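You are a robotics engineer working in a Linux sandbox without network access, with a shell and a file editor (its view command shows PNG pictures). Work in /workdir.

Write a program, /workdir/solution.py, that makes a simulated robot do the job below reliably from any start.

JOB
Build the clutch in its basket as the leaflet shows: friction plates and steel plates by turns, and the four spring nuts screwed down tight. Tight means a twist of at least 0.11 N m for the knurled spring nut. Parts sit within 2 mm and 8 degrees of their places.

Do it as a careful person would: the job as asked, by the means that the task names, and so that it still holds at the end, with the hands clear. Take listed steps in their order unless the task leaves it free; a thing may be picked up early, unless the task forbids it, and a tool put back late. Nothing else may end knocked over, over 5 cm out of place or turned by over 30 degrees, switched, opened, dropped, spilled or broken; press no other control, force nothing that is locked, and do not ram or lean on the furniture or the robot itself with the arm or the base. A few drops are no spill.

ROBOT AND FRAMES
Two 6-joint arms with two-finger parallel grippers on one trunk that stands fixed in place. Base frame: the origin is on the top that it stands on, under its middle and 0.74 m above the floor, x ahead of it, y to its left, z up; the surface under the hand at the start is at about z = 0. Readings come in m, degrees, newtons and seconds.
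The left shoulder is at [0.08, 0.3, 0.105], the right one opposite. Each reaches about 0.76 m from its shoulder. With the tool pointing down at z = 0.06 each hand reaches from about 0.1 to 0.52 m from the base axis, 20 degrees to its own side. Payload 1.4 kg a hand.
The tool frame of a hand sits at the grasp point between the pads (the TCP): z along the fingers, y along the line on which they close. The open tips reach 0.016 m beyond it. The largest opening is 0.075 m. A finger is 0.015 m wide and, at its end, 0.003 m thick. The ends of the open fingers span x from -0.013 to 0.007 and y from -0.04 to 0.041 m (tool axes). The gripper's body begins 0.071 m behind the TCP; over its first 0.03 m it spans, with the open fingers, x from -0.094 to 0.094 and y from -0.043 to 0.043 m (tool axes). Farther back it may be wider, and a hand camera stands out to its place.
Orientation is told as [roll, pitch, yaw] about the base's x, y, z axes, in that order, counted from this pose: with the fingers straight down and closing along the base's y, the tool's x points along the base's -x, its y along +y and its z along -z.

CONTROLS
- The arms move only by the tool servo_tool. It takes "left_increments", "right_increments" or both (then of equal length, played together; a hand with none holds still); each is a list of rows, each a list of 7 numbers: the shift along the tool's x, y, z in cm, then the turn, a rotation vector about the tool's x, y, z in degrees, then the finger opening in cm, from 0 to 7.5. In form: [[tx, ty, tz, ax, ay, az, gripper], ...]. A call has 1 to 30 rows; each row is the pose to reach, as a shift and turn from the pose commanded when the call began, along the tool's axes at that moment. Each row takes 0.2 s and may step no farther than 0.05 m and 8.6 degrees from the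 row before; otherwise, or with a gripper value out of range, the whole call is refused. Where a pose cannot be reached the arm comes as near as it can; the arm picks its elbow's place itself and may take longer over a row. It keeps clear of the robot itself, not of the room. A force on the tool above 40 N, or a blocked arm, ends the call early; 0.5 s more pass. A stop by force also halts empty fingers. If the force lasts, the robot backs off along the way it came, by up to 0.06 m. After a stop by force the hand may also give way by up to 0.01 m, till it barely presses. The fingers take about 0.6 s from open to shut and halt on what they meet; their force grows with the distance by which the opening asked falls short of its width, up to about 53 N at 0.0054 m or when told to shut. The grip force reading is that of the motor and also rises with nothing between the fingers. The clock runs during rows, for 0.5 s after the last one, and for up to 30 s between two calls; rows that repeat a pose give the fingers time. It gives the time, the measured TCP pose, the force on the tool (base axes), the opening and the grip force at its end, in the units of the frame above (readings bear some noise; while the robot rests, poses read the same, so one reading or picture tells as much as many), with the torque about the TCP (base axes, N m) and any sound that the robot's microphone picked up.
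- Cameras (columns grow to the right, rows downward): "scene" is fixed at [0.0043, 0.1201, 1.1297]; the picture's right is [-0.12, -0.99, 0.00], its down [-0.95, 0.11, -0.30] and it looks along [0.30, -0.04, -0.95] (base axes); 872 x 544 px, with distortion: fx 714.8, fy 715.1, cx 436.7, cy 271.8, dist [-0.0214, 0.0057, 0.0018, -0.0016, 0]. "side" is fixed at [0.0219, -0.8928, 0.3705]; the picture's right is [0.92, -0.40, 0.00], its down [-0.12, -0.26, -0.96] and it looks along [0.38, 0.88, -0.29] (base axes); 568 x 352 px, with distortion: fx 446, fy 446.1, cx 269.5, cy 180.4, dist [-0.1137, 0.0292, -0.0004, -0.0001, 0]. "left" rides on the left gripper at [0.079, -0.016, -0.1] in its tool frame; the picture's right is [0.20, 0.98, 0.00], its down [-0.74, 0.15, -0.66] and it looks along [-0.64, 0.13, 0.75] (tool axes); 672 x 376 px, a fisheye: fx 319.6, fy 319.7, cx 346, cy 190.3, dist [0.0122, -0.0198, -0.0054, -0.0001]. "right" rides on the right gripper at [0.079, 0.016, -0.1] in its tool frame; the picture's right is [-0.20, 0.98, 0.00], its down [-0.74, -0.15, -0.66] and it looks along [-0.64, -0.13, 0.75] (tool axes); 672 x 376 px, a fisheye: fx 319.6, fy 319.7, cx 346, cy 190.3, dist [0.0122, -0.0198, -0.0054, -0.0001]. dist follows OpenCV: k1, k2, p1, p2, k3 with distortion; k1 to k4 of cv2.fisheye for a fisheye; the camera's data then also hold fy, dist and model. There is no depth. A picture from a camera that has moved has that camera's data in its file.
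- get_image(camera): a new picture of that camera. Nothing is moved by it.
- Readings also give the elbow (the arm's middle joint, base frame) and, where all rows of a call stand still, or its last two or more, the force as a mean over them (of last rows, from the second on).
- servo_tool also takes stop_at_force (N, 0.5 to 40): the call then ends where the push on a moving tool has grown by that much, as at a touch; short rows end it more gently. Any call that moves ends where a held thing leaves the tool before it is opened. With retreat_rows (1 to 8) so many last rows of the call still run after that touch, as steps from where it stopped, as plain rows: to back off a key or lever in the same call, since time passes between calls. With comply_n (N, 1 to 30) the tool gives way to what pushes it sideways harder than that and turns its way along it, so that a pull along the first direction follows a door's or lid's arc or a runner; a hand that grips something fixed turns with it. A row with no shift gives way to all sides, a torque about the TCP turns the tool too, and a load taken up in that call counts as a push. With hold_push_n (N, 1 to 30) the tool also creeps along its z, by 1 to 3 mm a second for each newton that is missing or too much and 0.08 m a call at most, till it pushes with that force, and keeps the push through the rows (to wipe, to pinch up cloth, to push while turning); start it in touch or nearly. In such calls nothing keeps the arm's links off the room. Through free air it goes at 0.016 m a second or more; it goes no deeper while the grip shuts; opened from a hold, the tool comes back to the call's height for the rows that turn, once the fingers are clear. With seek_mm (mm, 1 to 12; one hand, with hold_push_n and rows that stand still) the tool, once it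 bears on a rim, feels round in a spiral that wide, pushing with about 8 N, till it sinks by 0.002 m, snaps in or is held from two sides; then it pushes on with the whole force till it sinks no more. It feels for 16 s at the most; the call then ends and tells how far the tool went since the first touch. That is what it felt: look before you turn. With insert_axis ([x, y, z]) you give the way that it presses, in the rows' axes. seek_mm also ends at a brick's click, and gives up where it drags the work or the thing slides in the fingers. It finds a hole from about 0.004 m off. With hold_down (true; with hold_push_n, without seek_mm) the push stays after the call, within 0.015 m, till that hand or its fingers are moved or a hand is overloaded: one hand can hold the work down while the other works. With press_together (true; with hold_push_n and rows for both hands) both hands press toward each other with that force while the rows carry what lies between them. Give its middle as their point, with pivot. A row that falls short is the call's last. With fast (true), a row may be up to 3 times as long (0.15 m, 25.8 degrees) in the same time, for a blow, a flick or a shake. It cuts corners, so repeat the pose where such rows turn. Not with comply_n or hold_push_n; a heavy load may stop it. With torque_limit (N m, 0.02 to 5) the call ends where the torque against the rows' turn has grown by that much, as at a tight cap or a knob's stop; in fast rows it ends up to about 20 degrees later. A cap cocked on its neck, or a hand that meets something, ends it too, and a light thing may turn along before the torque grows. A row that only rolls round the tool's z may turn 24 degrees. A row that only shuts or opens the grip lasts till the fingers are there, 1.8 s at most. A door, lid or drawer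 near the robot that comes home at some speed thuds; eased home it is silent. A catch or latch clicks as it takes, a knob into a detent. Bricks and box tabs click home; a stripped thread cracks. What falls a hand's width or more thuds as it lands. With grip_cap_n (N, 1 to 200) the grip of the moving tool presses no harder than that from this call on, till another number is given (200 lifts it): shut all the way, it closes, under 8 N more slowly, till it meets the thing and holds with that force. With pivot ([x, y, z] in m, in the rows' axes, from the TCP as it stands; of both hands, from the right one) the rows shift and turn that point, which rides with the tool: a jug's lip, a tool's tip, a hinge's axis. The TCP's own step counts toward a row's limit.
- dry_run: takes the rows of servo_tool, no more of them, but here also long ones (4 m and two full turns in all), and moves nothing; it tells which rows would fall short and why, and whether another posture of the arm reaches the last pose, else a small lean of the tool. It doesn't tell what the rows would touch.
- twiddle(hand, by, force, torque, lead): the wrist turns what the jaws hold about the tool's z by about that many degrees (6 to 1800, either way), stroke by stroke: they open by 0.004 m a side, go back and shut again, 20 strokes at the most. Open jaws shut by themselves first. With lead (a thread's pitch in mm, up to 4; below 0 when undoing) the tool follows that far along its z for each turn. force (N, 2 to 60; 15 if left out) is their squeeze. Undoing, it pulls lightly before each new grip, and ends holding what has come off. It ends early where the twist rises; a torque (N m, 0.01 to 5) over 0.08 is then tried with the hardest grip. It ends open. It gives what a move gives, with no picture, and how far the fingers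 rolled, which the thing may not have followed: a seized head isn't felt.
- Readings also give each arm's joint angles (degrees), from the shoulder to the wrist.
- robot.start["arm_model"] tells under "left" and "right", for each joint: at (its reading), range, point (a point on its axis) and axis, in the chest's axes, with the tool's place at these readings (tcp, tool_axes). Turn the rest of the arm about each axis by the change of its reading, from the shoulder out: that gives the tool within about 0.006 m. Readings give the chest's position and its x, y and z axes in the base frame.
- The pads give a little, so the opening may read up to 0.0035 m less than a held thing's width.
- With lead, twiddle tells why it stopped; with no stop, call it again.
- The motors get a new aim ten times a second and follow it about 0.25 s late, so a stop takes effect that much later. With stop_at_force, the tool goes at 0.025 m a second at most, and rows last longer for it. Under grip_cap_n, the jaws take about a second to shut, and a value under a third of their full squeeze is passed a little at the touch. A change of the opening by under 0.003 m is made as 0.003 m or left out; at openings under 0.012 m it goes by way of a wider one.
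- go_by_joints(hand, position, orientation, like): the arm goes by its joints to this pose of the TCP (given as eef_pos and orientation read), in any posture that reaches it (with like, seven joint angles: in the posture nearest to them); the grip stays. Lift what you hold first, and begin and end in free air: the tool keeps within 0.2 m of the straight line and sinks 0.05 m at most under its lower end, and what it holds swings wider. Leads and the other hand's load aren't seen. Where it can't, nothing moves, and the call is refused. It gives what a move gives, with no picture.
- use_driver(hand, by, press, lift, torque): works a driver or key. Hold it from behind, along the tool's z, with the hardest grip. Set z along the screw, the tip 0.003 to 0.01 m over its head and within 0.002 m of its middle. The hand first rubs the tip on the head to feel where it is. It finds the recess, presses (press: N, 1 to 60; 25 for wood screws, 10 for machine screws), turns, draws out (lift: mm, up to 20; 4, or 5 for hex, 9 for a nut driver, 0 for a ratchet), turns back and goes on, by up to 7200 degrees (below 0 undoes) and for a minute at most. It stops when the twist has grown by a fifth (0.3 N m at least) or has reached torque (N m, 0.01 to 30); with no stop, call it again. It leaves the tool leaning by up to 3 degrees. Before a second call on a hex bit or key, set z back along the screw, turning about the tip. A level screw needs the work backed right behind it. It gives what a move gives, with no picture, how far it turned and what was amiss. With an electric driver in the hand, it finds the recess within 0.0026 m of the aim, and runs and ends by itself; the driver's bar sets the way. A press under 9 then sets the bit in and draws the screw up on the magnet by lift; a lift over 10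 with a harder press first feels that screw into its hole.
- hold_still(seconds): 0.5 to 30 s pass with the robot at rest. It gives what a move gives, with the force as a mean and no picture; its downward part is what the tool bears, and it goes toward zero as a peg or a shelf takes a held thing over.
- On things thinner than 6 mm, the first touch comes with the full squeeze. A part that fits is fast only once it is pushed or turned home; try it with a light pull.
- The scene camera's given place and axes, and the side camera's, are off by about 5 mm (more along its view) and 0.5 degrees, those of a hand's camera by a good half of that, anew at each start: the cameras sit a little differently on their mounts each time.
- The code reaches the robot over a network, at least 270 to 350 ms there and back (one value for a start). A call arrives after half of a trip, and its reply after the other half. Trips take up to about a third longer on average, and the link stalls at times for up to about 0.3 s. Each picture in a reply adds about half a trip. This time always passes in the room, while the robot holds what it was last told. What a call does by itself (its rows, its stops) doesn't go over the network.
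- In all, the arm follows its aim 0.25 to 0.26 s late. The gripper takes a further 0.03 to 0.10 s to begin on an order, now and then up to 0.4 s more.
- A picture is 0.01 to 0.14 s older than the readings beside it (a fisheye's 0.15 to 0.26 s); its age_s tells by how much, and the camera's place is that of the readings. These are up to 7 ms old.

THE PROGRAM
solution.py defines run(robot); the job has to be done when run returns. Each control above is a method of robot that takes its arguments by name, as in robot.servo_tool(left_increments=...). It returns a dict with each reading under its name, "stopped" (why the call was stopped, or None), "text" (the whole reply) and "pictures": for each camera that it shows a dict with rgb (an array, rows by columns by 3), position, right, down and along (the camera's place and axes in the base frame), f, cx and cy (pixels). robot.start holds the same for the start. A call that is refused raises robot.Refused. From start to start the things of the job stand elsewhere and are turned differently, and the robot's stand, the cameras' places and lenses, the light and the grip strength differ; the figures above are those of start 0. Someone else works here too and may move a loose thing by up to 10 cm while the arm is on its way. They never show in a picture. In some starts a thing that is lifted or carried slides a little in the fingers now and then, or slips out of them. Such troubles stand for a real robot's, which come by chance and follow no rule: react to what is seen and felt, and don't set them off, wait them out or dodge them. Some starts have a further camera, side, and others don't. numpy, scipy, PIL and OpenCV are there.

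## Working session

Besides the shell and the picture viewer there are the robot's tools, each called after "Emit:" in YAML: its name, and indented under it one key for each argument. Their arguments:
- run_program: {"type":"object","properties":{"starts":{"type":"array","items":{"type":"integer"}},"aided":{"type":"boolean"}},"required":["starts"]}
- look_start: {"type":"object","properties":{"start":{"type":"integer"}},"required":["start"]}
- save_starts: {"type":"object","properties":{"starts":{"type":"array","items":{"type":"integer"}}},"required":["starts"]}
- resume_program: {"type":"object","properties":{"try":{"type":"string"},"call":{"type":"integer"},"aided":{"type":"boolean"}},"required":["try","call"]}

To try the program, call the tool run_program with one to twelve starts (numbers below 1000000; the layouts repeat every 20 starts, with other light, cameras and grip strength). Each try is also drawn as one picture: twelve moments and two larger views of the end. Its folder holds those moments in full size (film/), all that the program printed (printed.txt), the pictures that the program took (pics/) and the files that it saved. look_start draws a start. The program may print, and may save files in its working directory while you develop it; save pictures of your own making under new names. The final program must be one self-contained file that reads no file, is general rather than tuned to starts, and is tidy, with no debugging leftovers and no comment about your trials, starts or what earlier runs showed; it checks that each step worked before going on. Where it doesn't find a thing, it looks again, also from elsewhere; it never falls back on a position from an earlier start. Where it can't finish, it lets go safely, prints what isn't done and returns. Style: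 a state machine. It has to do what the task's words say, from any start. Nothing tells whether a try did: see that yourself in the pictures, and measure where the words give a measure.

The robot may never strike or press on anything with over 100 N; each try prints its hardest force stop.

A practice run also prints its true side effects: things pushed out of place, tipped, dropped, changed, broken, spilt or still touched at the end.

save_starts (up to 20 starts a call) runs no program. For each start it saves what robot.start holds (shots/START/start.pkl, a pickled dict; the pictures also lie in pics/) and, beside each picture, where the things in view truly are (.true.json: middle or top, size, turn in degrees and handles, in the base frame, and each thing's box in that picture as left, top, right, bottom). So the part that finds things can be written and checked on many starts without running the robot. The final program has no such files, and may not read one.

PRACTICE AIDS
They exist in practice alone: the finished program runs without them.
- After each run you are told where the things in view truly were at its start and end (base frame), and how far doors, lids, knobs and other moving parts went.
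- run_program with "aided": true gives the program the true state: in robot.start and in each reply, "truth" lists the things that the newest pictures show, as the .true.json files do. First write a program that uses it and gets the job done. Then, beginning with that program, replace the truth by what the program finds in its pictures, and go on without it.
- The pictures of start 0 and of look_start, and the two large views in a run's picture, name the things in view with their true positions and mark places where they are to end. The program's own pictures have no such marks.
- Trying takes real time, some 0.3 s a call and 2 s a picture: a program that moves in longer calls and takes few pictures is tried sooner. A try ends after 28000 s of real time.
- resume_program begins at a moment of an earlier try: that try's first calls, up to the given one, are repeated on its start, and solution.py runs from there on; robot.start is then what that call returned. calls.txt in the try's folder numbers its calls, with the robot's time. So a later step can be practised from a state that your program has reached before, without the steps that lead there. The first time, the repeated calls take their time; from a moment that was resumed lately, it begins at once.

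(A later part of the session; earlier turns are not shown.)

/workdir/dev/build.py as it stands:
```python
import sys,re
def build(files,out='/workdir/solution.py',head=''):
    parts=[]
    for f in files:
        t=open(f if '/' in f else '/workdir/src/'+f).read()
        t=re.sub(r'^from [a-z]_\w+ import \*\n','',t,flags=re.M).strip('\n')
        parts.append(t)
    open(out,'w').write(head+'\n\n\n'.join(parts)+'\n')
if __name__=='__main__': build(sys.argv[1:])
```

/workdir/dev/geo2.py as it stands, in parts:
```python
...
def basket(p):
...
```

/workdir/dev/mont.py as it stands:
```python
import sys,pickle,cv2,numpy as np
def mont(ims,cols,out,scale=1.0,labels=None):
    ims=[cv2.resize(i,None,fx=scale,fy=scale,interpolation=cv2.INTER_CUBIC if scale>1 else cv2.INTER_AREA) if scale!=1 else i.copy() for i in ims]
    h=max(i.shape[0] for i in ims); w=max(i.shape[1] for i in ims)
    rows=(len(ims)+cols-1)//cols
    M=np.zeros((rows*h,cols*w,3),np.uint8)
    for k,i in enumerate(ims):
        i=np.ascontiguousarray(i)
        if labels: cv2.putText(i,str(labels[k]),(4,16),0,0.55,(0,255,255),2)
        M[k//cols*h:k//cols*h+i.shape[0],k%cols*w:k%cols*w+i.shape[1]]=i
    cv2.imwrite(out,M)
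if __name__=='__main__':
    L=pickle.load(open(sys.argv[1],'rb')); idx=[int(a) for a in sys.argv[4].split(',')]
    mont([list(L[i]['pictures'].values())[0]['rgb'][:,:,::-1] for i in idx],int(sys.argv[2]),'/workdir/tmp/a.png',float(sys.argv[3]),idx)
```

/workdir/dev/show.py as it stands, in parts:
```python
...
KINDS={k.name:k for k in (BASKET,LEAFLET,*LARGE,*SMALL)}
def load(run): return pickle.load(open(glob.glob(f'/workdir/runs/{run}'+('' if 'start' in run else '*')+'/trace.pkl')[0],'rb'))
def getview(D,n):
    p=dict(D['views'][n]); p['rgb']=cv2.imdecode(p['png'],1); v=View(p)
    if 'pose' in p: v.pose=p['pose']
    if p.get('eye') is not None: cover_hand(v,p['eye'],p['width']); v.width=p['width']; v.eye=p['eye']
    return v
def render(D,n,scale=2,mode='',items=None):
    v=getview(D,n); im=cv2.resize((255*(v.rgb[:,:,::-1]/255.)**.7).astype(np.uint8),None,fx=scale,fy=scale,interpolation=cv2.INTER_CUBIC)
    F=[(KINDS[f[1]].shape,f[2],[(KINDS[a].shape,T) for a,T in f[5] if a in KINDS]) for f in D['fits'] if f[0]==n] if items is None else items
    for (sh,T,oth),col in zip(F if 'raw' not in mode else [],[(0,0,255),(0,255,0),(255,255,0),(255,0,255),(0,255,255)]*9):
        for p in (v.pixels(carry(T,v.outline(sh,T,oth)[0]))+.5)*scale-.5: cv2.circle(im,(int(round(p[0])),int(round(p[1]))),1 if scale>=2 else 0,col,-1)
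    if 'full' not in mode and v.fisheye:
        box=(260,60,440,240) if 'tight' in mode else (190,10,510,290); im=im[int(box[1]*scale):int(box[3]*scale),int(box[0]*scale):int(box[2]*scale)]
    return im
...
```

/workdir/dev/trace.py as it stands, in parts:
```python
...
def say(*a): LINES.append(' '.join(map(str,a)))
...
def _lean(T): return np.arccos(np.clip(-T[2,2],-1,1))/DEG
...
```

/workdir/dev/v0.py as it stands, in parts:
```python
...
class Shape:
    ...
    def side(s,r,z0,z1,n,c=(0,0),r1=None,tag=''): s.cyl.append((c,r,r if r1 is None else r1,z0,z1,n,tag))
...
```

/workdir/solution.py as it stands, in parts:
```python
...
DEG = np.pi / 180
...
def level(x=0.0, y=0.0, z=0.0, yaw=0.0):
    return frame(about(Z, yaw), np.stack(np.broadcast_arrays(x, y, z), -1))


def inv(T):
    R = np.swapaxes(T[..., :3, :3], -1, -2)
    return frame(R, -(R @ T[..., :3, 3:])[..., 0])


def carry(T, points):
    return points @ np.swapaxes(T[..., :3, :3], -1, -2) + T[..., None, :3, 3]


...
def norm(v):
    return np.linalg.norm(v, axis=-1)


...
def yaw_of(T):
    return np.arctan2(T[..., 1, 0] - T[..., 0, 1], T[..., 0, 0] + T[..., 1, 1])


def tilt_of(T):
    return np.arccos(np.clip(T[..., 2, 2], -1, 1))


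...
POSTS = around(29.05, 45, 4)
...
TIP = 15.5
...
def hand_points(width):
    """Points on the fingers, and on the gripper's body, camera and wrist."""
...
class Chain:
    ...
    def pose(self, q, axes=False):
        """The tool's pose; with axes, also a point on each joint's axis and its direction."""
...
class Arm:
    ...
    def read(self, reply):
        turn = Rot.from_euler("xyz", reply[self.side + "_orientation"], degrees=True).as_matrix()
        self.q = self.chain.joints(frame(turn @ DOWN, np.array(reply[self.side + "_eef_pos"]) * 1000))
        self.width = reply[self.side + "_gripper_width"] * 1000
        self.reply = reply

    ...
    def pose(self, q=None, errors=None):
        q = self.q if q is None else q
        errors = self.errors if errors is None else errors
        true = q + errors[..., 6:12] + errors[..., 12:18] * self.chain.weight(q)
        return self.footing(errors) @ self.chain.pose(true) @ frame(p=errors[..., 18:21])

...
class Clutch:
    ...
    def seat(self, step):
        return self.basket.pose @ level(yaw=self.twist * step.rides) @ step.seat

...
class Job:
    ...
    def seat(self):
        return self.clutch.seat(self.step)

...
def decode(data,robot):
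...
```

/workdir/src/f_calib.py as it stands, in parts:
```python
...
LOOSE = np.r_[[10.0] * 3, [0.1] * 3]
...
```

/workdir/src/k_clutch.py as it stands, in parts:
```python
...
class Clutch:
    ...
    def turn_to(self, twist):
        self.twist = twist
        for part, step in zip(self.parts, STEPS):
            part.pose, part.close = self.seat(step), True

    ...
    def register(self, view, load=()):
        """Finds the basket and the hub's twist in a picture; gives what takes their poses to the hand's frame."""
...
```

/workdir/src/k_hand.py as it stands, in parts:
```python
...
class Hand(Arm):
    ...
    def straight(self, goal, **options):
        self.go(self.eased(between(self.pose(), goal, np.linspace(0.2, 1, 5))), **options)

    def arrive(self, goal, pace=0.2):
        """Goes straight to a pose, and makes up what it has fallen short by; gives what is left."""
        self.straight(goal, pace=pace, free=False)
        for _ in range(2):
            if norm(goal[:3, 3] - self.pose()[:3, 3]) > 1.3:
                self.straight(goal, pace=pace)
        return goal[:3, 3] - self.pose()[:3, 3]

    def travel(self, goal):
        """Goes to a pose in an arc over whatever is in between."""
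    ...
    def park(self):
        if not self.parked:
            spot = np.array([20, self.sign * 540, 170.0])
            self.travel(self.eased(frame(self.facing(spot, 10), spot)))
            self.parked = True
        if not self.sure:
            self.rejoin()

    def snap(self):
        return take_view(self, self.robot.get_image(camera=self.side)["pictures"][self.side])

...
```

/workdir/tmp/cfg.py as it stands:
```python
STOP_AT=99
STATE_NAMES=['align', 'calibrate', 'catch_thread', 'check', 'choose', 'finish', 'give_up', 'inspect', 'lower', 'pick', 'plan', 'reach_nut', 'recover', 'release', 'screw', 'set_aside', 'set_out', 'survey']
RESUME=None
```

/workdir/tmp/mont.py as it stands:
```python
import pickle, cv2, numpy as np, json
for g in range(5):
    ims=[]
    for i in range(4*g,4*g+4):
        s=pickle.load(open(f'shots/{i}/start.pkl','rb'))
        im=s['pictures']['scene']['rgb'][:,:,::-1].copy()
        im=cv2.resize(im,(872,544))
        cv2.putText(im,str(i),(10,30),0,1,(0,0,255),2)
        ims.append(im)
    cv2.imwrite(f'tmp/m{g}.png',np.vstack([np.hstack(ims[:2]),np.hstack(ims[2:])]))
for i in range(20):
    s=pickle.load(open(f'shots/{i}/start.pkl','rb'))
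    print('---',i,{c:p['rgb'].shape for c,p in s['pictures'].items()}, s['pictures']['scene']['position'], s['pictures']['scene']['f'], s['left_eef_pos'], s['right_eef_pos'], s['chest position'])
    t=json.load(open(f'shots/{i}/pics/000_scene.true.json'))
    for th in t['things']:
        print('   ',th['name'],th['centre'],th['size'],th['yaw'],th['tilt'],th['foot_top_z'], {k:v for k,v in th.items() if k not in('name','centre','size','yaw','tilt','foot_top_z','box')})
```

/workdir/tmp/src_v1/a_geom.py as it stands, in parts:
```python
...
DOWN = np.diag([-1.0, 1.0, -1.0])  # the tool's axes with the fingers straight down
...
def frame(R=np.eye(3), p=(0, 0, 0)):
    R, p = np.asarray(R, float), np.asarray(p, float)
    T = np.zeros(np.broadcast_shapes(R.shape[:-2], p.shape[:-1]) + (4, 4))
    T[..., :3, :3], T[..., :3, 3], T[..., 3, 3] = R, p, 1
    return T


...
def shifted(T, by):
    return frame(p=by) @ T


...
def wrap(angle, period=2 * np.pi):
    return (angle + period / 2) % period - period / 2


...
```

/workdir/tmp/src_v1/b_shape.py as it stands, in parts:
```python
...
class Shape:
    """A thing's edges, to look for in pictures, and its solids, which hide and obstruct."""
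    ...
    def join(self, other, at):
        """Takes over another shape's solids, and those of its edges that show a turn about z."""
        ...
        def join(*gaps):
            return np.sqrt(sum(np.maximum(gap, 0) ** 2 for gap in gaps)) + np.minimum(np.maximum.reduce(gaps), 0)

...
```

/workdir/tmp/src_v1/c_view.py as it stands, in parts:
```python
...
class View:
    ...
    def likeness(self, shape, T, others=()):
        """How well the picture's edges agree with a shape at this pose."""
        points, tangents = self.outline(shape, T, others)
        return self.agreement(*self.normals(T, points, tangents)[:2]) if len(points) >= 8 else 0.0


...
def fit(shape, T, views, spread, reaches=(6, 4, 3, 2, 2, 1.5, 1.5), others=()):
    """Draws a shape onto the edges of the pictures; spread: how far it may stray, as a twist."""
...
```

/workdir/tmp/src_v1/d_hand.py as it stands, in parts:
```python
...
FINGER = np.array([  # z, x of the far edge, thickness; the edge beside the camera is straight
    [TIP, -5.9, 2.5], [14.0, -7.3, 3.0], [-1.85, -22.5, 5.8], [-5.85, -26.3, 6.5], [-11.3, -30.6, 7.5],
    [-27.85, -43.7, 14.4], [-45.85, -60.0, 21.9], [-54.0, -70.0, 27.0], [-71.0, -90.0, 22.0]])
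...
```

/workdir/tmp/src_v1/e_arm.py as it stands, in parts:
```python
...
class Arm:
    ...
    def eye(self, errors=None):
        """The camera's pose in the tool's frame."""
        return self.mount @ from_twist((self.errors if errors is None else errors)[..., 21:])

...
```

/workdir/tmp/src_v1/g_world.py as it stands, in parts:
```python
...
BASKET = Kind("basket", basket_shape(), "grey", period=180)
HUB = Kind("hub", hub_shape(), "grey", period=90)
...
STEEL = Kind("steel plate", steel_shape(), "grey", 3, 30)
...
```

```bash
cd /workdir && awk '/choose friction plate #5/{p=1} p' runs/021_start5/trace.txt | cut -c1-150 | grep -v basket; grep DUE runs/021_start5/trace.txt
```

```text
225 t531 choose friction plate #5
225 t531 inspect 
    v53 friction 0.68 n215 d [-3.1 -3.   0.4] [-0.1  0.3 -0.3]
227 t537 plan 
    left final cost 1.3 at [266.  292.9  17.3] tilt 0 lean 10/10 goal z 70 gap 6 held [-0.3 51.  13.5] 2s
227 t537 pick 
    v54 friction 0.80 n196 d [-0.4  3.  -0. ] [0.1 0.3 0. ]
    width 17.5 held [-0.6 50.7 13.5]
234 t555 align 
    v55 friction 0.60 n164 d [-1.6 -2.7  0.9] [-0.4 -0.3  0. ]
    v56 friction 0.54 n165 d [ 0.2 -0.3 -1.1] [-0.2  0.9  0.8]
    v57 friction 0.56 n164 d [-0.2  0.5  1. ] [-0.1 -0.7 -0.7]
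    v58 friction 0.54 n164 d [ 0.  -0.1 -0. ] [ 0.4 -0.2 -0. ]
    width 17.5 held [-3.5 50.7 12.2]
252 t590 lower 
    sink True lag 3.2 of 4.0 
    lag 3.2
253 t594 release 
256 t600 check 
    v59 friction 0.57 n199 d [ 0.4 -0.2 19.6] [ 0.7  0.5 -2.4]
    DUE v59 friction plate 0.57 n199 [-0.2 -0.4 19.6] [ 0.7  0.5 -2.4] twist -6.4
    v60 friction 0.79 n201 d [ 0.5 -0.1 20.2] [-0.2 -0.  -5. ]
    DUE v60 friction plate 0.79 n201 [-0.1 -0.5 20.2] [-0.2 -0.  -5. ] twist -6.3
    v61 friction 0.65 n186 d [ 0.8 -0.3 20.3] [-0.4  0.  -1.8]
    DUE v61 friction plate 0.65 n186 [-0.3 -0.7 20.3] [-0.4  0.  -1.8] twist -6.6
  TROUBLE the friction plate does not sit in its place
263 t616 give_up 
    DUE v25 spacer 0.67 n75 [ 0.1 -0.4  0.1] [-0.2  0.   0. ] twist 0.0
    DUE v32 hub 0.57 n420 [-0.2  0.  -0.1] [-0.1  0.1 -0.3] twist 0.0
    DUE v45 friction plate 0.62 n162 [0.3 0.9 0.1] [ 0.1 -0.4  0. ] twist -9.4
    DUE v51 steel plate 0.55 n145 [0.7 0.3 0.4] [-0.4  0.4  0.4] twist -6.1
    DUE v59 friction plate 0.57 n199 [-0.2 -0.4 19.6] [ 0.7  0.5 -2.4] twist -6.4
    DUE v60 friction plate 0.79 n201 [-0.1 -0.5 20.2] [-0.2 -0.  -5. ] twist -6.3
    DUE v61 friction plate 0.65 n186 [-0.3 -0.7 20.3] [-0.4  0.  -1.8] twist -6.6
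```

```bash
cd /workdir && cat > dev/st.py <<'EOF'
"""load a run's own solution and its states"""
import sys,pickle,zlib,glob,types
def module(run):
    m=types.ModuleType('sol'); src=open(f'/workdir/runs/{run}/solution.py').read(); exec(compile(src,'sol','exec'),m.__dict__); return m
def states(run,m=None):
    m=m or module(run); D=pickle.load(open(f'/workdir/runs/{run}/trace.pkl','rb'))
    return m,D,[(n,name,nb,(lambda z=z: m.decode(zlib.decompress(z),None))) for n,name,nb,z in D['states']]
EOF
cat > tmp/t3.py <<'EOF'
import sys; sys.path[:0]=['/workdir/dev']
from st import *
import numpy as np
for run in sys.argv[1:]:
    m,D,S=states(run); g=m.__dict__; globals().update({k:g[k] for k in 'inv carry level DEG norm yaw_of Z hand_points POSTS TIP tilt_of'.split()})
    for i,(n,name,nb,f) in enumerate(S):
        if name=='release' and 3<=nb<=9:
            j=f(); h=j.hand; off=j.target@inv(j.seat()@level(yaw=yaw_of(inv(j.seat())@j.move.goal))); hub=off@j.clutch.parts[1].pose
            T=inv(hub)@h.pose(); P=carry(T,hand_points(j.move.width+4)[0]); 
            zs=np.linspace(TIP,-40,30); Q=np.vstack([np.linspace(s[1],s[2],12) for z in zs for side in(1,-1) for s in [g['finger_slice'](z,j.move.width+4,side)]]); Q=carry(T,Q)
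            post=min(np.min(np.where(Q[:,2]<57,norm(Q[:,:2]-p)-4.94,np.where(Q[:,2]<64,norm(Q[:,:2]-p)-2.55,99))) for p in POSTS)
            tw=[next((f2().clutch.twist for n2,nm,nb2,f2 in S[i+1:] if nm in('survey','give_up')),np.nan)]; tw0=[f2().clutch.twist for n2,nm,nb2,f2 in S[:i] if nm=='align'][-1]
            pl=inv(j.target)@h.pose()@h.held
            print(run,nb,j.part.kind.name[:5],h.side[0],'az %.0f'%(np.arctan2(T[1,3],T[0,3])/DEG),'x-axis z %.2f'%T[2,0],'tip over hub %.1f'%(P[:,2].min()-25.4),'post %.1f'%post,'plate',pl[:3,3].round(1),'yaw %.1f tilt %.1f'%(yaw_of(pl)/DEG,tilt_of(pl)/DEG),'twist %.1f %.1f %.1f'%(tw0/DEG,j.clutch.twist/DEG,tw[0]/DEG),'held',h.held[:3,3].round(1))
EOF
python3 tmp/t3.py 021_start0 021_start5 021_start8; python3 dev/show.py 021_start8:45,46,47+021_start5:58,59,60 3 1.6 raw
```

```text
021_start0 3 frict l az 179 x-axis z -0.01 tip over hub 2.4 post 5.1 plate [-0.  -0.2 25.2] yaw -0.1 tilt 0.2 twist 0.0 0.2 0.1 held [-2.3 51.  13.3]
021_start0 4 steel r az 178 x-axis z -0.17 tip over hub 0.5 post 4.2 plate [ 0.6  0.5 22.3] yaw -0.1 tilt 0.3 twist 0.1 0.1 -0.0 held [-0.2 45.7 12.5]
021_start0 5 frict l az 61 x-axis z 0.17 tip over hub 2.0 post 0.8 plate [-0.1 -0.  21.2] yaw 0.1 tilt 0.1 twist -0.0 0.4 0.0 held [-3.9 51.  12.5]
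021_start0 6 steel r az -180 x-axis z -0.18 tip over hub 0.8 post 3.0 plate [-0.3  1.6 17.4] yaw -0.2 tilt 0.2 twist 0.0 -0.5 3.5 held [ 0.5 45.7 13. ]
021_start0 7 frict l az 176 x-axis z 0.00 tip over hub 1.6 post 5.7 plate [-0.1 -0.6 12.8] yaw -0.0 tilt 0.1 twist 3.5 3.3 3.4 held [-1.4 51.  14.7]
021_start0 8 steel r az 174 x-axis z -0.18 tip over hub 0.6 post 3.6 plate [-0.6  0.8 14.4] yaw -0.0 tilt 0.4 twist 3.4 3.4 4.3 held [-3.7 45.7 12. ]
021_start0 9 frict l az 174 x-axis z 0.00 tip over hub 1.8 post 6.1 plate [-0.3 -0.9  8.7] yaw 0.1 tilt 0.3 twist 4.3 4.6 4.3 held [-1.6 51.1 14.2]
021_start5 3 frict l az 61 x-axis z 0.02 tip over hub 2.1 post -1.6 plate [ 2.  -0.2 24.8] yaw 0.0 tilt 0.4 twist -0.0 -0.4 -9.4 held [-2.  50.9  9.3]
021_start5 4 steel r az -178 x-axis z 0.00 tip over hub 5.7 post 3.1 plate [ 0.1  0.5 25.7] yaw -0.1 tilt 0.1 twist -9.4 -9.6 -6.1 held [ 0.3 45.7 13.1]
021_start5 5 frict l az 65 x-axis z 0.17 tip over hub 3.1 post 2.4 plate [-0.5  0.4 23.7] yaw 0.1 tilt 0.2 twist -6.1 -5.9 -6.6 held [-3.5 50.7 12.2]
021_start8 3 frict l az 178 x-axis z -0.01 tip over hub -0.5 post 4.7 plate [ 0.8 -0.2 23.5] yaw 0.2 tilt 0.1 twist 0.0 0.4 0.1 held [-2.3 50.8 12.4]
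021_start8 4 steel r az -180 x-axis z 0.00 tip over hub 0.9 post 2.4 plate [-0.5  0.7 21.2] yaw -0.1 tilt 0.4 twist 0.1 1.4 16.6 held [ 0.6 46.  13.5]
```

View /workdir/tmp/a.png

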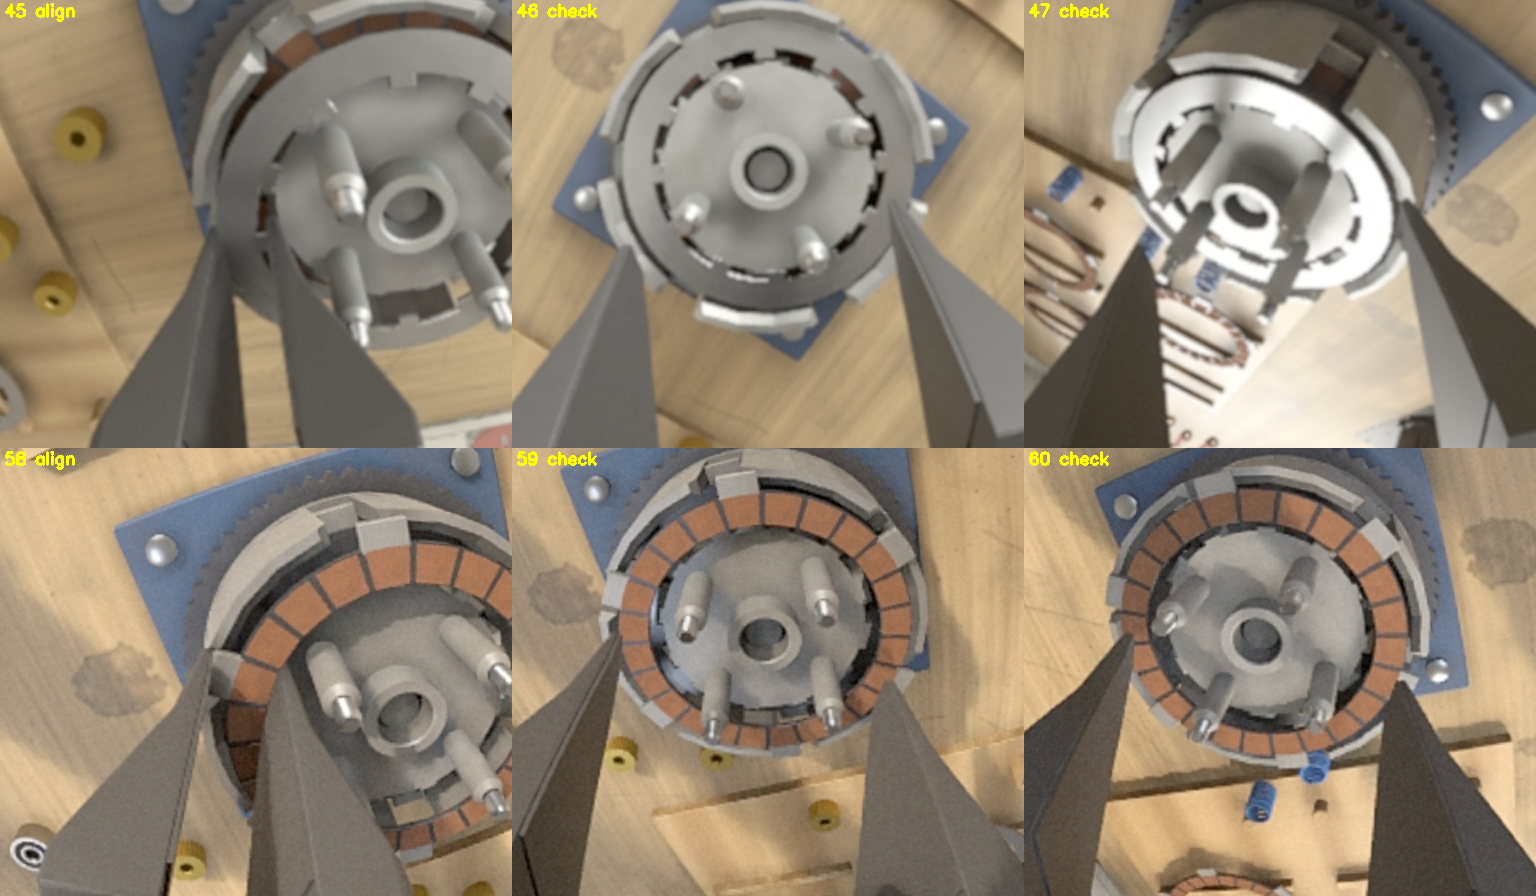

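```bash
cd /workdir && cat > tmp/t4.py <<'EOF'
import sys; sys.path[:0]=['/workdir/dev']
from show import *
for run in sys.argv[1:]:
    D=load(run)
    for f in D['fits']:
        if f[1] in('friction plate','steel plate') and D['views'][f[0]]['state'] in('align','pick'):
            v=getview(D,f[0]); k=KINDS[f[1]]
            sc=[v.likeness(k.shape,f[2]@level(yaw=a*DEG)) for a in range(-8,9)]
            a=np.argmax(sc)-8; g=fit(k.shape,f[2]@level(yaw=a*DEG),[v],LOOSE/2,(3,2,1.5)); y=yaw_of(inv(f[2])@g.pose)/DEG
            if abs(y)>.6: print(run,f[0],D['views'][f[0]]['state'],f[1][:5],'%.2f -> %.2f'%(f[3],g.score),'yaw %.1f'%y)
EOF
python3 tmp/t4.py 021_start0 021_start5 021_start8; grep release runs/021_start8/moves.txt | cut -c1-170 | tail -4; python3 dev/show.py 021_start5:54,55,58 3 2
```

```text
021_start0 49 align frict 0.57 -> 0.66 yaw -2.8
021_start5 36 align frict 0.36 -> 0.36 yaw -3.2
021_start5 37 align frict 0.37 -> 0.41 yaw -3.4
021_start5 38 align frict 0.37 -> 0.40 yaw -3.2
021_start5 39 align frict 0.40 -> 0.41 yaw -1.4
021_start5 55 align frict 0.60 -> 0.70 yaw -4.4
021_start5 56 align frict 0.54 -> 0.64 yaw -5.2
021_start5 57 align frict 0.56 -> 0.62 yaw -4.5
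021_start5 58 align frict 0.54 -> 0.62 yaw -4.5
131 t336.5 release servo l r7 g2.21 [310.9  23.5 133.2] [-3.7, -0.7, 0.2] w 22.6 ff 0 F [1.5, -1.3, 0.1] M [-0.02, 0.01, -0.04]  LAG [1.5 1.1 6.2] q [ 0.1 -0.5 -0.8  0.5 
175 t431.0 release servo r r6 g1.86 [307.   34.4  85.5] [3.4, -0.4, -5.0] w 18.1 ff 0 F [2.5, 3.3, 0.7] M [0.09, 0.03, -0.05]  LAG [-0.6 -3.5  2.9] q [-0.1 -0.5  0.1  0.5
176 t433.2 release servo r r7 g1.86 [306.6  32.6 110.4] [3.5, -0.4, -5.1] w 18.1 ff 0 F [-3.3, -3.1, -1.1] M [0.02, 0.0, -0.06]  LAG [ 1.3  0.5 -0.8] q [-0.1  0.6 -0.8  0
177 t435.5 release servo r r7 g1.86 [306.9  33.5 137.2] [6.3, -2.4, -5.2] w 18.1 ff 0 F [1.4, 2.6, 0.2] M [0.0, -0.01, -0.03]  LAG [-0.3 -0.2  4.4] q [-0.  -0.7  0.1 -0.1
```

View /workdir/tmp/a.png

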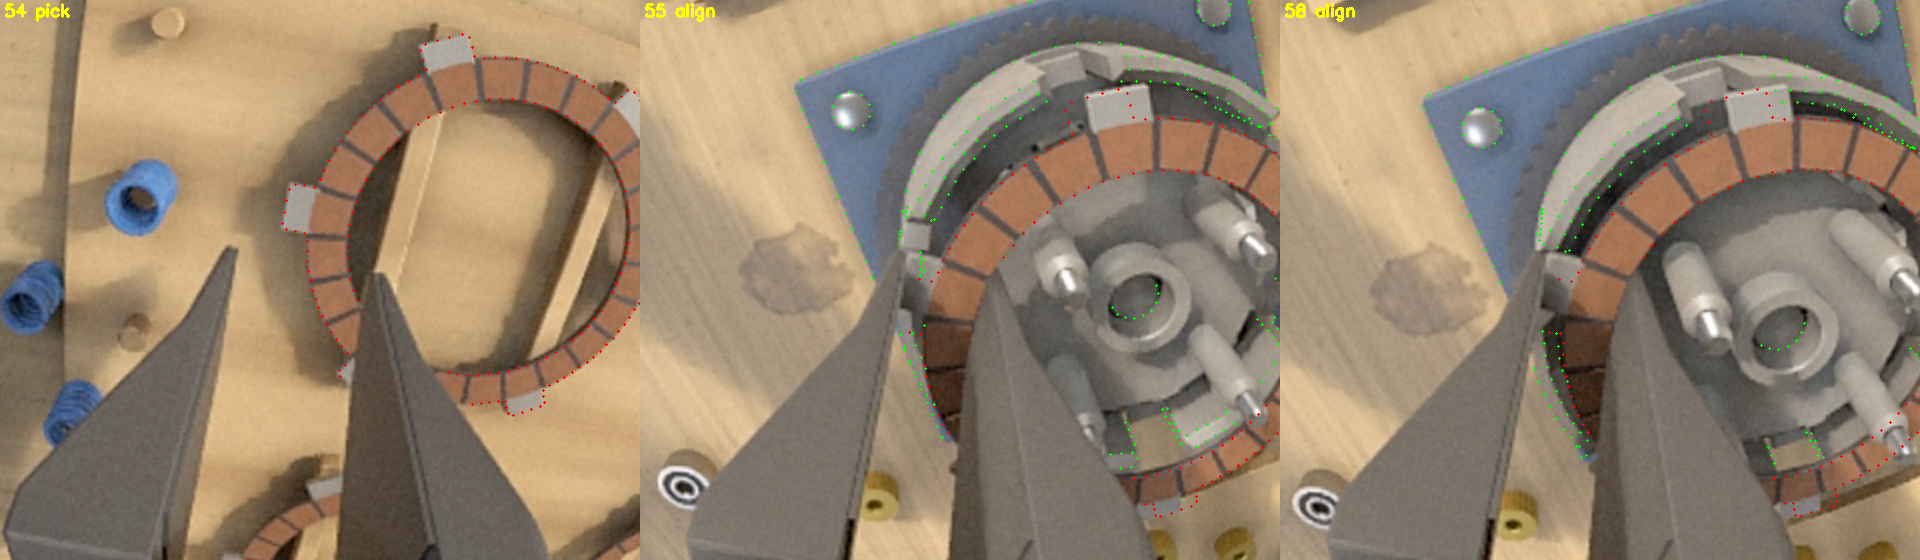

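```bash
cd /workdir && cat > tmp/e.py <<'EOF'
def experiment(job):
    hand=job.hands[1]; job.hands[0].park(); c=job.clutch; hand.grip=0; out=[]
    off=np.eye(4)
    for tip,px,lean in [(t,p,0) for p in (-20.5,-8,2) for t in (67,72,77,82,87,92) if -p< -np.interp(-(TIP-(96-t)),-FINGER[:,0],FINGER[:,1])+3]+[(67,-30,0),(72,-30,0),(77,-26,0)]:
        c.turn_to(wrap(c.twist,90*DEG))
        def tool(r,z): # hub frame: az 180, tool x along -y of hub.., post at tool x=px
            H=off@c.basket.pose; H=level(*H[:3,3],wrap(yaw_of(H),90*DEG)+c.twist)
            return H@level(20.5+px,-r,z+TIP)@frame(DOWN)
        h=min(96.5-tip,40); thick=np.interp(-(TIP-h),-FINGER[:,0],FINGER[:,2]); r0=25.5+thick
        hand.travel(tool(r0+9,tip+45)); hand.arrive(tool(r0+9,tip)); off=c.register(hand.snap()); t0=c.twist
        hand.straight(tool(r0-2,tip),pace=.05,free=False)
        v=hand.snap(); off=c.register(v); T=inv(off@c.parts[1].pose)@hand.pose()
        P=carry(inv(T),np.array([[*p,z] for p in POSTS for z in (56.5,)])); k=np.argmin(norm(P[:,:2]-[px,0]))
        say('PROBE tip %d px %.0f twist %.1f post top in tool'%(tip,px,(c.twist-t0)/DEG),P[k],'gap to axis %.1f'%(abs(P[k,1])-4.94),'model thick %.1f'%np.interp(-P[k,2],-FINGER[:,0],FINGER[:,2]),'far %.1f'%np.interp(-P[k,2],-FINGER[:,0],FINGER[:,1]),'w %.1f'%hand.width,'lean %.1f'%_lean(hand.pose()))
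        hand.straight(hand.pose()@frame(p=[0,-9,0]),pace=.2,rest=0)
        hand.straight(shifted(hand.pose(),45*Z),rest=0)
EOF
python3 dev/mk.py resume=021_start8:111 exp=tmp/e.py
```

```text
resume at (111, 'survey', 3)
['align', 'calibrate', 'catch_thread', 'check', 'choose', 'finish', 'give_up', 'inspect', 'lower', 'pick', 'plan', 'reach_nut', 'recover', 'release', 'screw', 'set_aside', 'set_out', 'survey']
```

Emit:
resume_program:
  try: "021_start8"
  call: 111

```text
start 8: the program ran to its end; ended at 642 s after 171 calls; force stops 0; side effects: none; picture: runs/022_start8/film.png
truly, at the start (base frame, m): clutch basket middle [0.308, 0.069, 0.035], turned -92.0 degrees; hub spacer middle [0.48, 0.148, 0.004], turned -153.0 degrees; clutch hub middle [0.47, 0.06, 0.032], turned -90.0 degrees; friction plate middle [0.29, 0.457, 0.019], turned -86.0 degrees; steel plate middle [0.274, -0.198, 0.018], turned -90.0 degrees; friction plate middle [0.299, 0.313, 0.019], turned -86.0 degrees; steel plate middle [0.274, -0.342, 0.018], turned -90.0 degrees; friction plate middle [0.434, 0.465, 0.019], turned -86.0 degrees; steel plate middle [0.418, -0.198, 0.018], turned -90.0 degrees; friction plate middle [0.443, 0.322, 0.019], turned -86.0 degrees; red pressure plate middle [0.426, -0.398, 0.024], turned -14.0 degrees; lifter bearing middle [0.57, -0.187, 0.006], turned 25.0 degrees; lifter pin middle [0.511, -0.102, 0.013], turned -42.0 degrees; clutch spring middle [0.156, 0.15, 0.011], turned 101.0 degrees; clutch spring middle [0.308, 0.215, 0.02], turned -86.0 degrees; clutch spring middle [0.354, 0.218, 0.02], turned -86.0 degrees
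truly, at the end (base frame, m): clutch basket middle [0.308, 0.069, 0.035], turned -92.0 degrees; clutch hub middle [0.308, 0.069, 0.072], turned -92.0 degrees; friction plate middle [0.29, 0.457, 0.019], turned -86.0 degrees; steel plate middle [0.274, -0.198, 0.018], turned -90.0 degrees; friction plate middle [0.299, 0.313, 0.019], turned -86.0 degrees; steel plate middle [0.274, -0.342, 0.018], turned -90.0 degrees; friction plate middle [0.434, 0.465, 0.019], turned -86.0 degrees; steel plate middle [0.418, -0.198, 0.018], turned -90.0 degrees; friction plate middle [0.443, 0.322, 0.019], turned -86.0 degrees; red pressure plate middle [0.426, -0.398, 0.024], turned -14.0 degrees; lifter bearing middle [0.57, -0.187, 0.006], turned 25.0 degrees; lifter pin middle [0.511, -0.102, 0.013], turned -42.0 degrees; clutch spring middle [0.156, 0.15, 0.011], turned 101.0 degrees; clutch spring middle [0.308, 0.215, 0.02], turned -86.0 degrees; clutch spring middle [0.354, 0.218, 0.02], turned -86.0 degrees; clutch spring middle [0.423, 0.207, 0.02], turned 63.0 degrees
t 642 cpu 8
```

```bash
cd /workdir; grep -v basket runs/022_start8/trace.txt | cut -c1-200
```

```text
PROBE tip 67 px -20 twist 0.1 post top in tool [-21.3  12.6 -11.6] gap to axis 7.6 model thick 7.6 far -30.8 w 0.0 lean 0.4
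PROBE tip 72 px -20 twist -0.1 post top in tool [-21.1  12.7  -8. ] gap to axis 7.7 model thick 6.9 far -28.0 w 0.0 lean 0.1
PROBE tip 77 px -20 twist 0.1 post top in tool [-21.   11.1  -5.1] gap to axis 6.2 model thick 6.4 far -25.5 w 0.0 lean 0.5
PROBE tip 82 px -20 twist -0.0 post top in tool [-20.9  10.8   0.6] gap to axis 5.8 model thick 5.4 far -20.1 w 0.0 lean 0.1
PROBE tip 67 px -8 twist -0.1 post top in tool [ -7.8  13.3 -11.1] gap to axis 8.3 model thick 7.5 far -30.5 w 0.0 lean 0.2
PROBE tip 72 px -8 twist 0.0 post top in tool [-7.7 13.5 -7.5] gap to axis 8.6 model thick 6.8 far -27.6 w 0.0 lean 0.5
PROBE tip 77 px -8 twist -0.1 post top in tool [-7.1 10.8 -2.9] gap to axis 5.8 model thick 6.0 far -23.5 w 0.0 lean 0.2
PROBE tip 82 px -8 twist 0.1 post top in tool [-8.6 11.   2.7] gap to axis 6.0 model thick 5.0 far -18.1 w 0.0 lean 0.2
PROBE tip 87 px -8 twist 0.3 post top in tool [-6.3  8.8  5. ] gap to axis 3.9 model thick 4.6 far -16.0 w 0.0 lean 0.4
PROBE tip 92 px -8 twist 0.3 post top in tool [-6.6  7.1 12.7] gap to axis 2.1 model thick 3.2 far -8.6 w 0.0 lean 2.3
PROBE tip 67 px 2 twist 0.1 post top in tool [  1.8  13.4 -13.8] gap to axis 8.5 model thick 8.5 far -32.6 w 0.0 lean 0.1
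PROBE tip 72 px 2 twist 0.3 post top in tool [ 2.2 12.2 -8. ] gap to axis 7.3 model thick 6.9 far -28.0 w 0.0 lean 0.3
PROBE tip 77 px 2 twist 0.2 post top in tool [ 1.9 11.5 -3.8] gap to axis 6.6 model thick 6.1 far -24.4 w 0.0 lean 0.0
PROBE tip 82 px 2 twist 0.2 post top in tool [2.5 9.7 3.7] gap to axis 4.7 model thick 4.8 far -17.2 w 0.0 lean 0.3
PROBE tip 87 px 2 twist 0.2 post top in tool [5.  8.3 5. ] gap to axis 3.4 model thick 4.6 far -15.9 w 0.0 lean 2.0
PROBE tip 92 px 2 twist 0.2 post top in tool [-0.7  8.9  7.2] gap to axis 4.0 model thick 4.2 far -13.8 w 0.0 lean 2.1
PROBE tip 67 px -30 twist -0.1 post top in tool [-29.9  12.6 -11.7] gap to axis 7.7 model thick 7.7 far -30.9 w 0.0 lean 0.1
PROBE tip 72 px -30 twist -0.0 post top in tool [-27.8  11.6  -8.6] gap to axis 6.6 model thick 7.0 far -28.5 w 0.0 lean 0.4
PROBE tip 77 px -26 twist 0.0 post top in tool [-24.7  10.2   0.9] gap to axis 5.2 model thick 5.3 far -19.9 w 0.0 lean 0.5
```

```bash
cd /workdir && cat > tmp/t5.py <<'EOF'
import sys; sys.path[:0]=['/workdir/dev']
from show import *
D=load('021_start8'); ims=[]
for n in (37,41,42,44,45,46):
    v=getview(D,n); B=[f for f in D['fits'] if f[0]==n and f[1]=='basket'][0][2]
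    rotor=Shape(); rotor.join(HUB.shape,np.array([0,0,40.])); oth=[(BASKET.shape,B)]+[(STEEL.shape,f[2]) for f in D['fits'] if f[0]==n and f[1]=='steel plate'][:1]
    sc=[v.likeness(rotor,B@level(yaw=a*DEG),oth) for a in range(-24,25,2)]; print(n,(np.array(sc)*100).round().astype(int))
    ims.append(render(D,n,1.6,'',[(rotor,B,oth)]))
mont(ims,3,'/workdir/tmp/a.png')
EOF
python3 tmp/t5.py; awk '$1>=172 && $1<=178' runs/021_start8/moves.txt | cut -c1-230
```

```text
37 [ 5  5  5  6  7  8  7  6  5  7 11 16 19 15 10  7  5  6  7  8  7  6  4  4  3]
41 [ 3  3  3  5  4  5  7  7  7  8 12 16 18 16 12  9  7  4  4  5  6  5  4  3  3]
42 [ 1  3  4  6  5  7  8  8  7  8 11 16 19 16 11  7  4  4  4  4  5  4  2  1  1]
44 [ 2  4  4  7  6  8 10 10 10 11 13 18 20 18 12  8  6  4  5  6  7  5  3  2  2]
45 [ 2  3  4  5  5  7  9  9  8  9 11 16 18 18 12  7  5  5  4  5  6  5  3  2  2]
46 [-3 -2 -2 -1 -2 -2 -3 -3 -3 -2  0 -1 -1 -3 -4 -2  0 -2 -1  7 13  8  2 -1 -2]
172 t425.7 align servo r r7 g0.00 [306.1  29.8  90.1] [1.6, -0.9, -4.7] w 13.3 ff 52 F [3.4, 4.2, 0.6] M [-0.02, 0.01, -0.02]  LAG [-0.4  1.   4.4] q [ 0.  -0.7  0.  -0.1  0.3  0.2] sag [-0.1 -0.1 -0.4  0.2  0.3  0. ]
174 t428.8 lower servo r r8 g0.00 [306.7  31.   83.9] [2.5, -0.6, -4.4] w 13.3 ff 52 F [4.1, 4.8, 1.5] M [-0.11, 0.0, -0.04]  LAG [-0.3 -0.1  4.5] q [-0.1 -0.6 -0.1  0.2  0.4  0.2] sag [-0.1 -0.1 -0.3  0.1  0.4  0. ]
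175 t431.0 release servo r r6 g1.86 [307.   34.4  85.5] [3.4, -0.4, -5.0] w 18.1 ff 0 F [2.5, 3.3, 0.7] M [0.09, 0.03, -0.05]  LAG [-0.6 -3.5  2.9] q [-0.1 -0.5  0.1  0.5 -0.2  0.8] sag [-0.1 -0.1 -0.3  0.1  0.4  0. ]
176 t433.2 release servo r r7 g1.86 [306.6  32.6 110.4] [3.5, -0.4, -5.1] w 18.1 ff 0 F [-3.3, -3.1, -1.1] M [0.02, 0.0, -0.06]  LAG [ 1.3  0.5 -0.8] q [-0.1  0.6 -0.8  0.4  0.2  0.2] sag [-0.1 -0.2  0.1 -0.1  0.2  0. ]
177 t435.5 release servo r r7 g1.86 [306.9  33.5 137.2] [6.3, -2.4, -5.2] w 18.1 ff 0 F [1.4, 2.6, 0.2] M [0.0, -0.01, -0.03]  LAG [-0.3 -0.2  4.4] q [-0.  -0.7  0.1 -0.1  0.2  0.2] sag [-0.1 -0.2  0.1 -0.1  0.2  0. ]
178 t438.9 check servo r r13 g7.50 [317.6  51.5 124.9] [7.7, 23.4, -47.9] w 75.1 ff 0 F [3.2, 3.0, 1.5] M [-0.07, 0.01, 0.05]  LAG [ 0.  -1.   5.3] q [-0.3 -1.   0.6 -0.3  0.7 -0.5] sag [-0.1 -0.2  0.3 -0.2  0.2  0. ]
```

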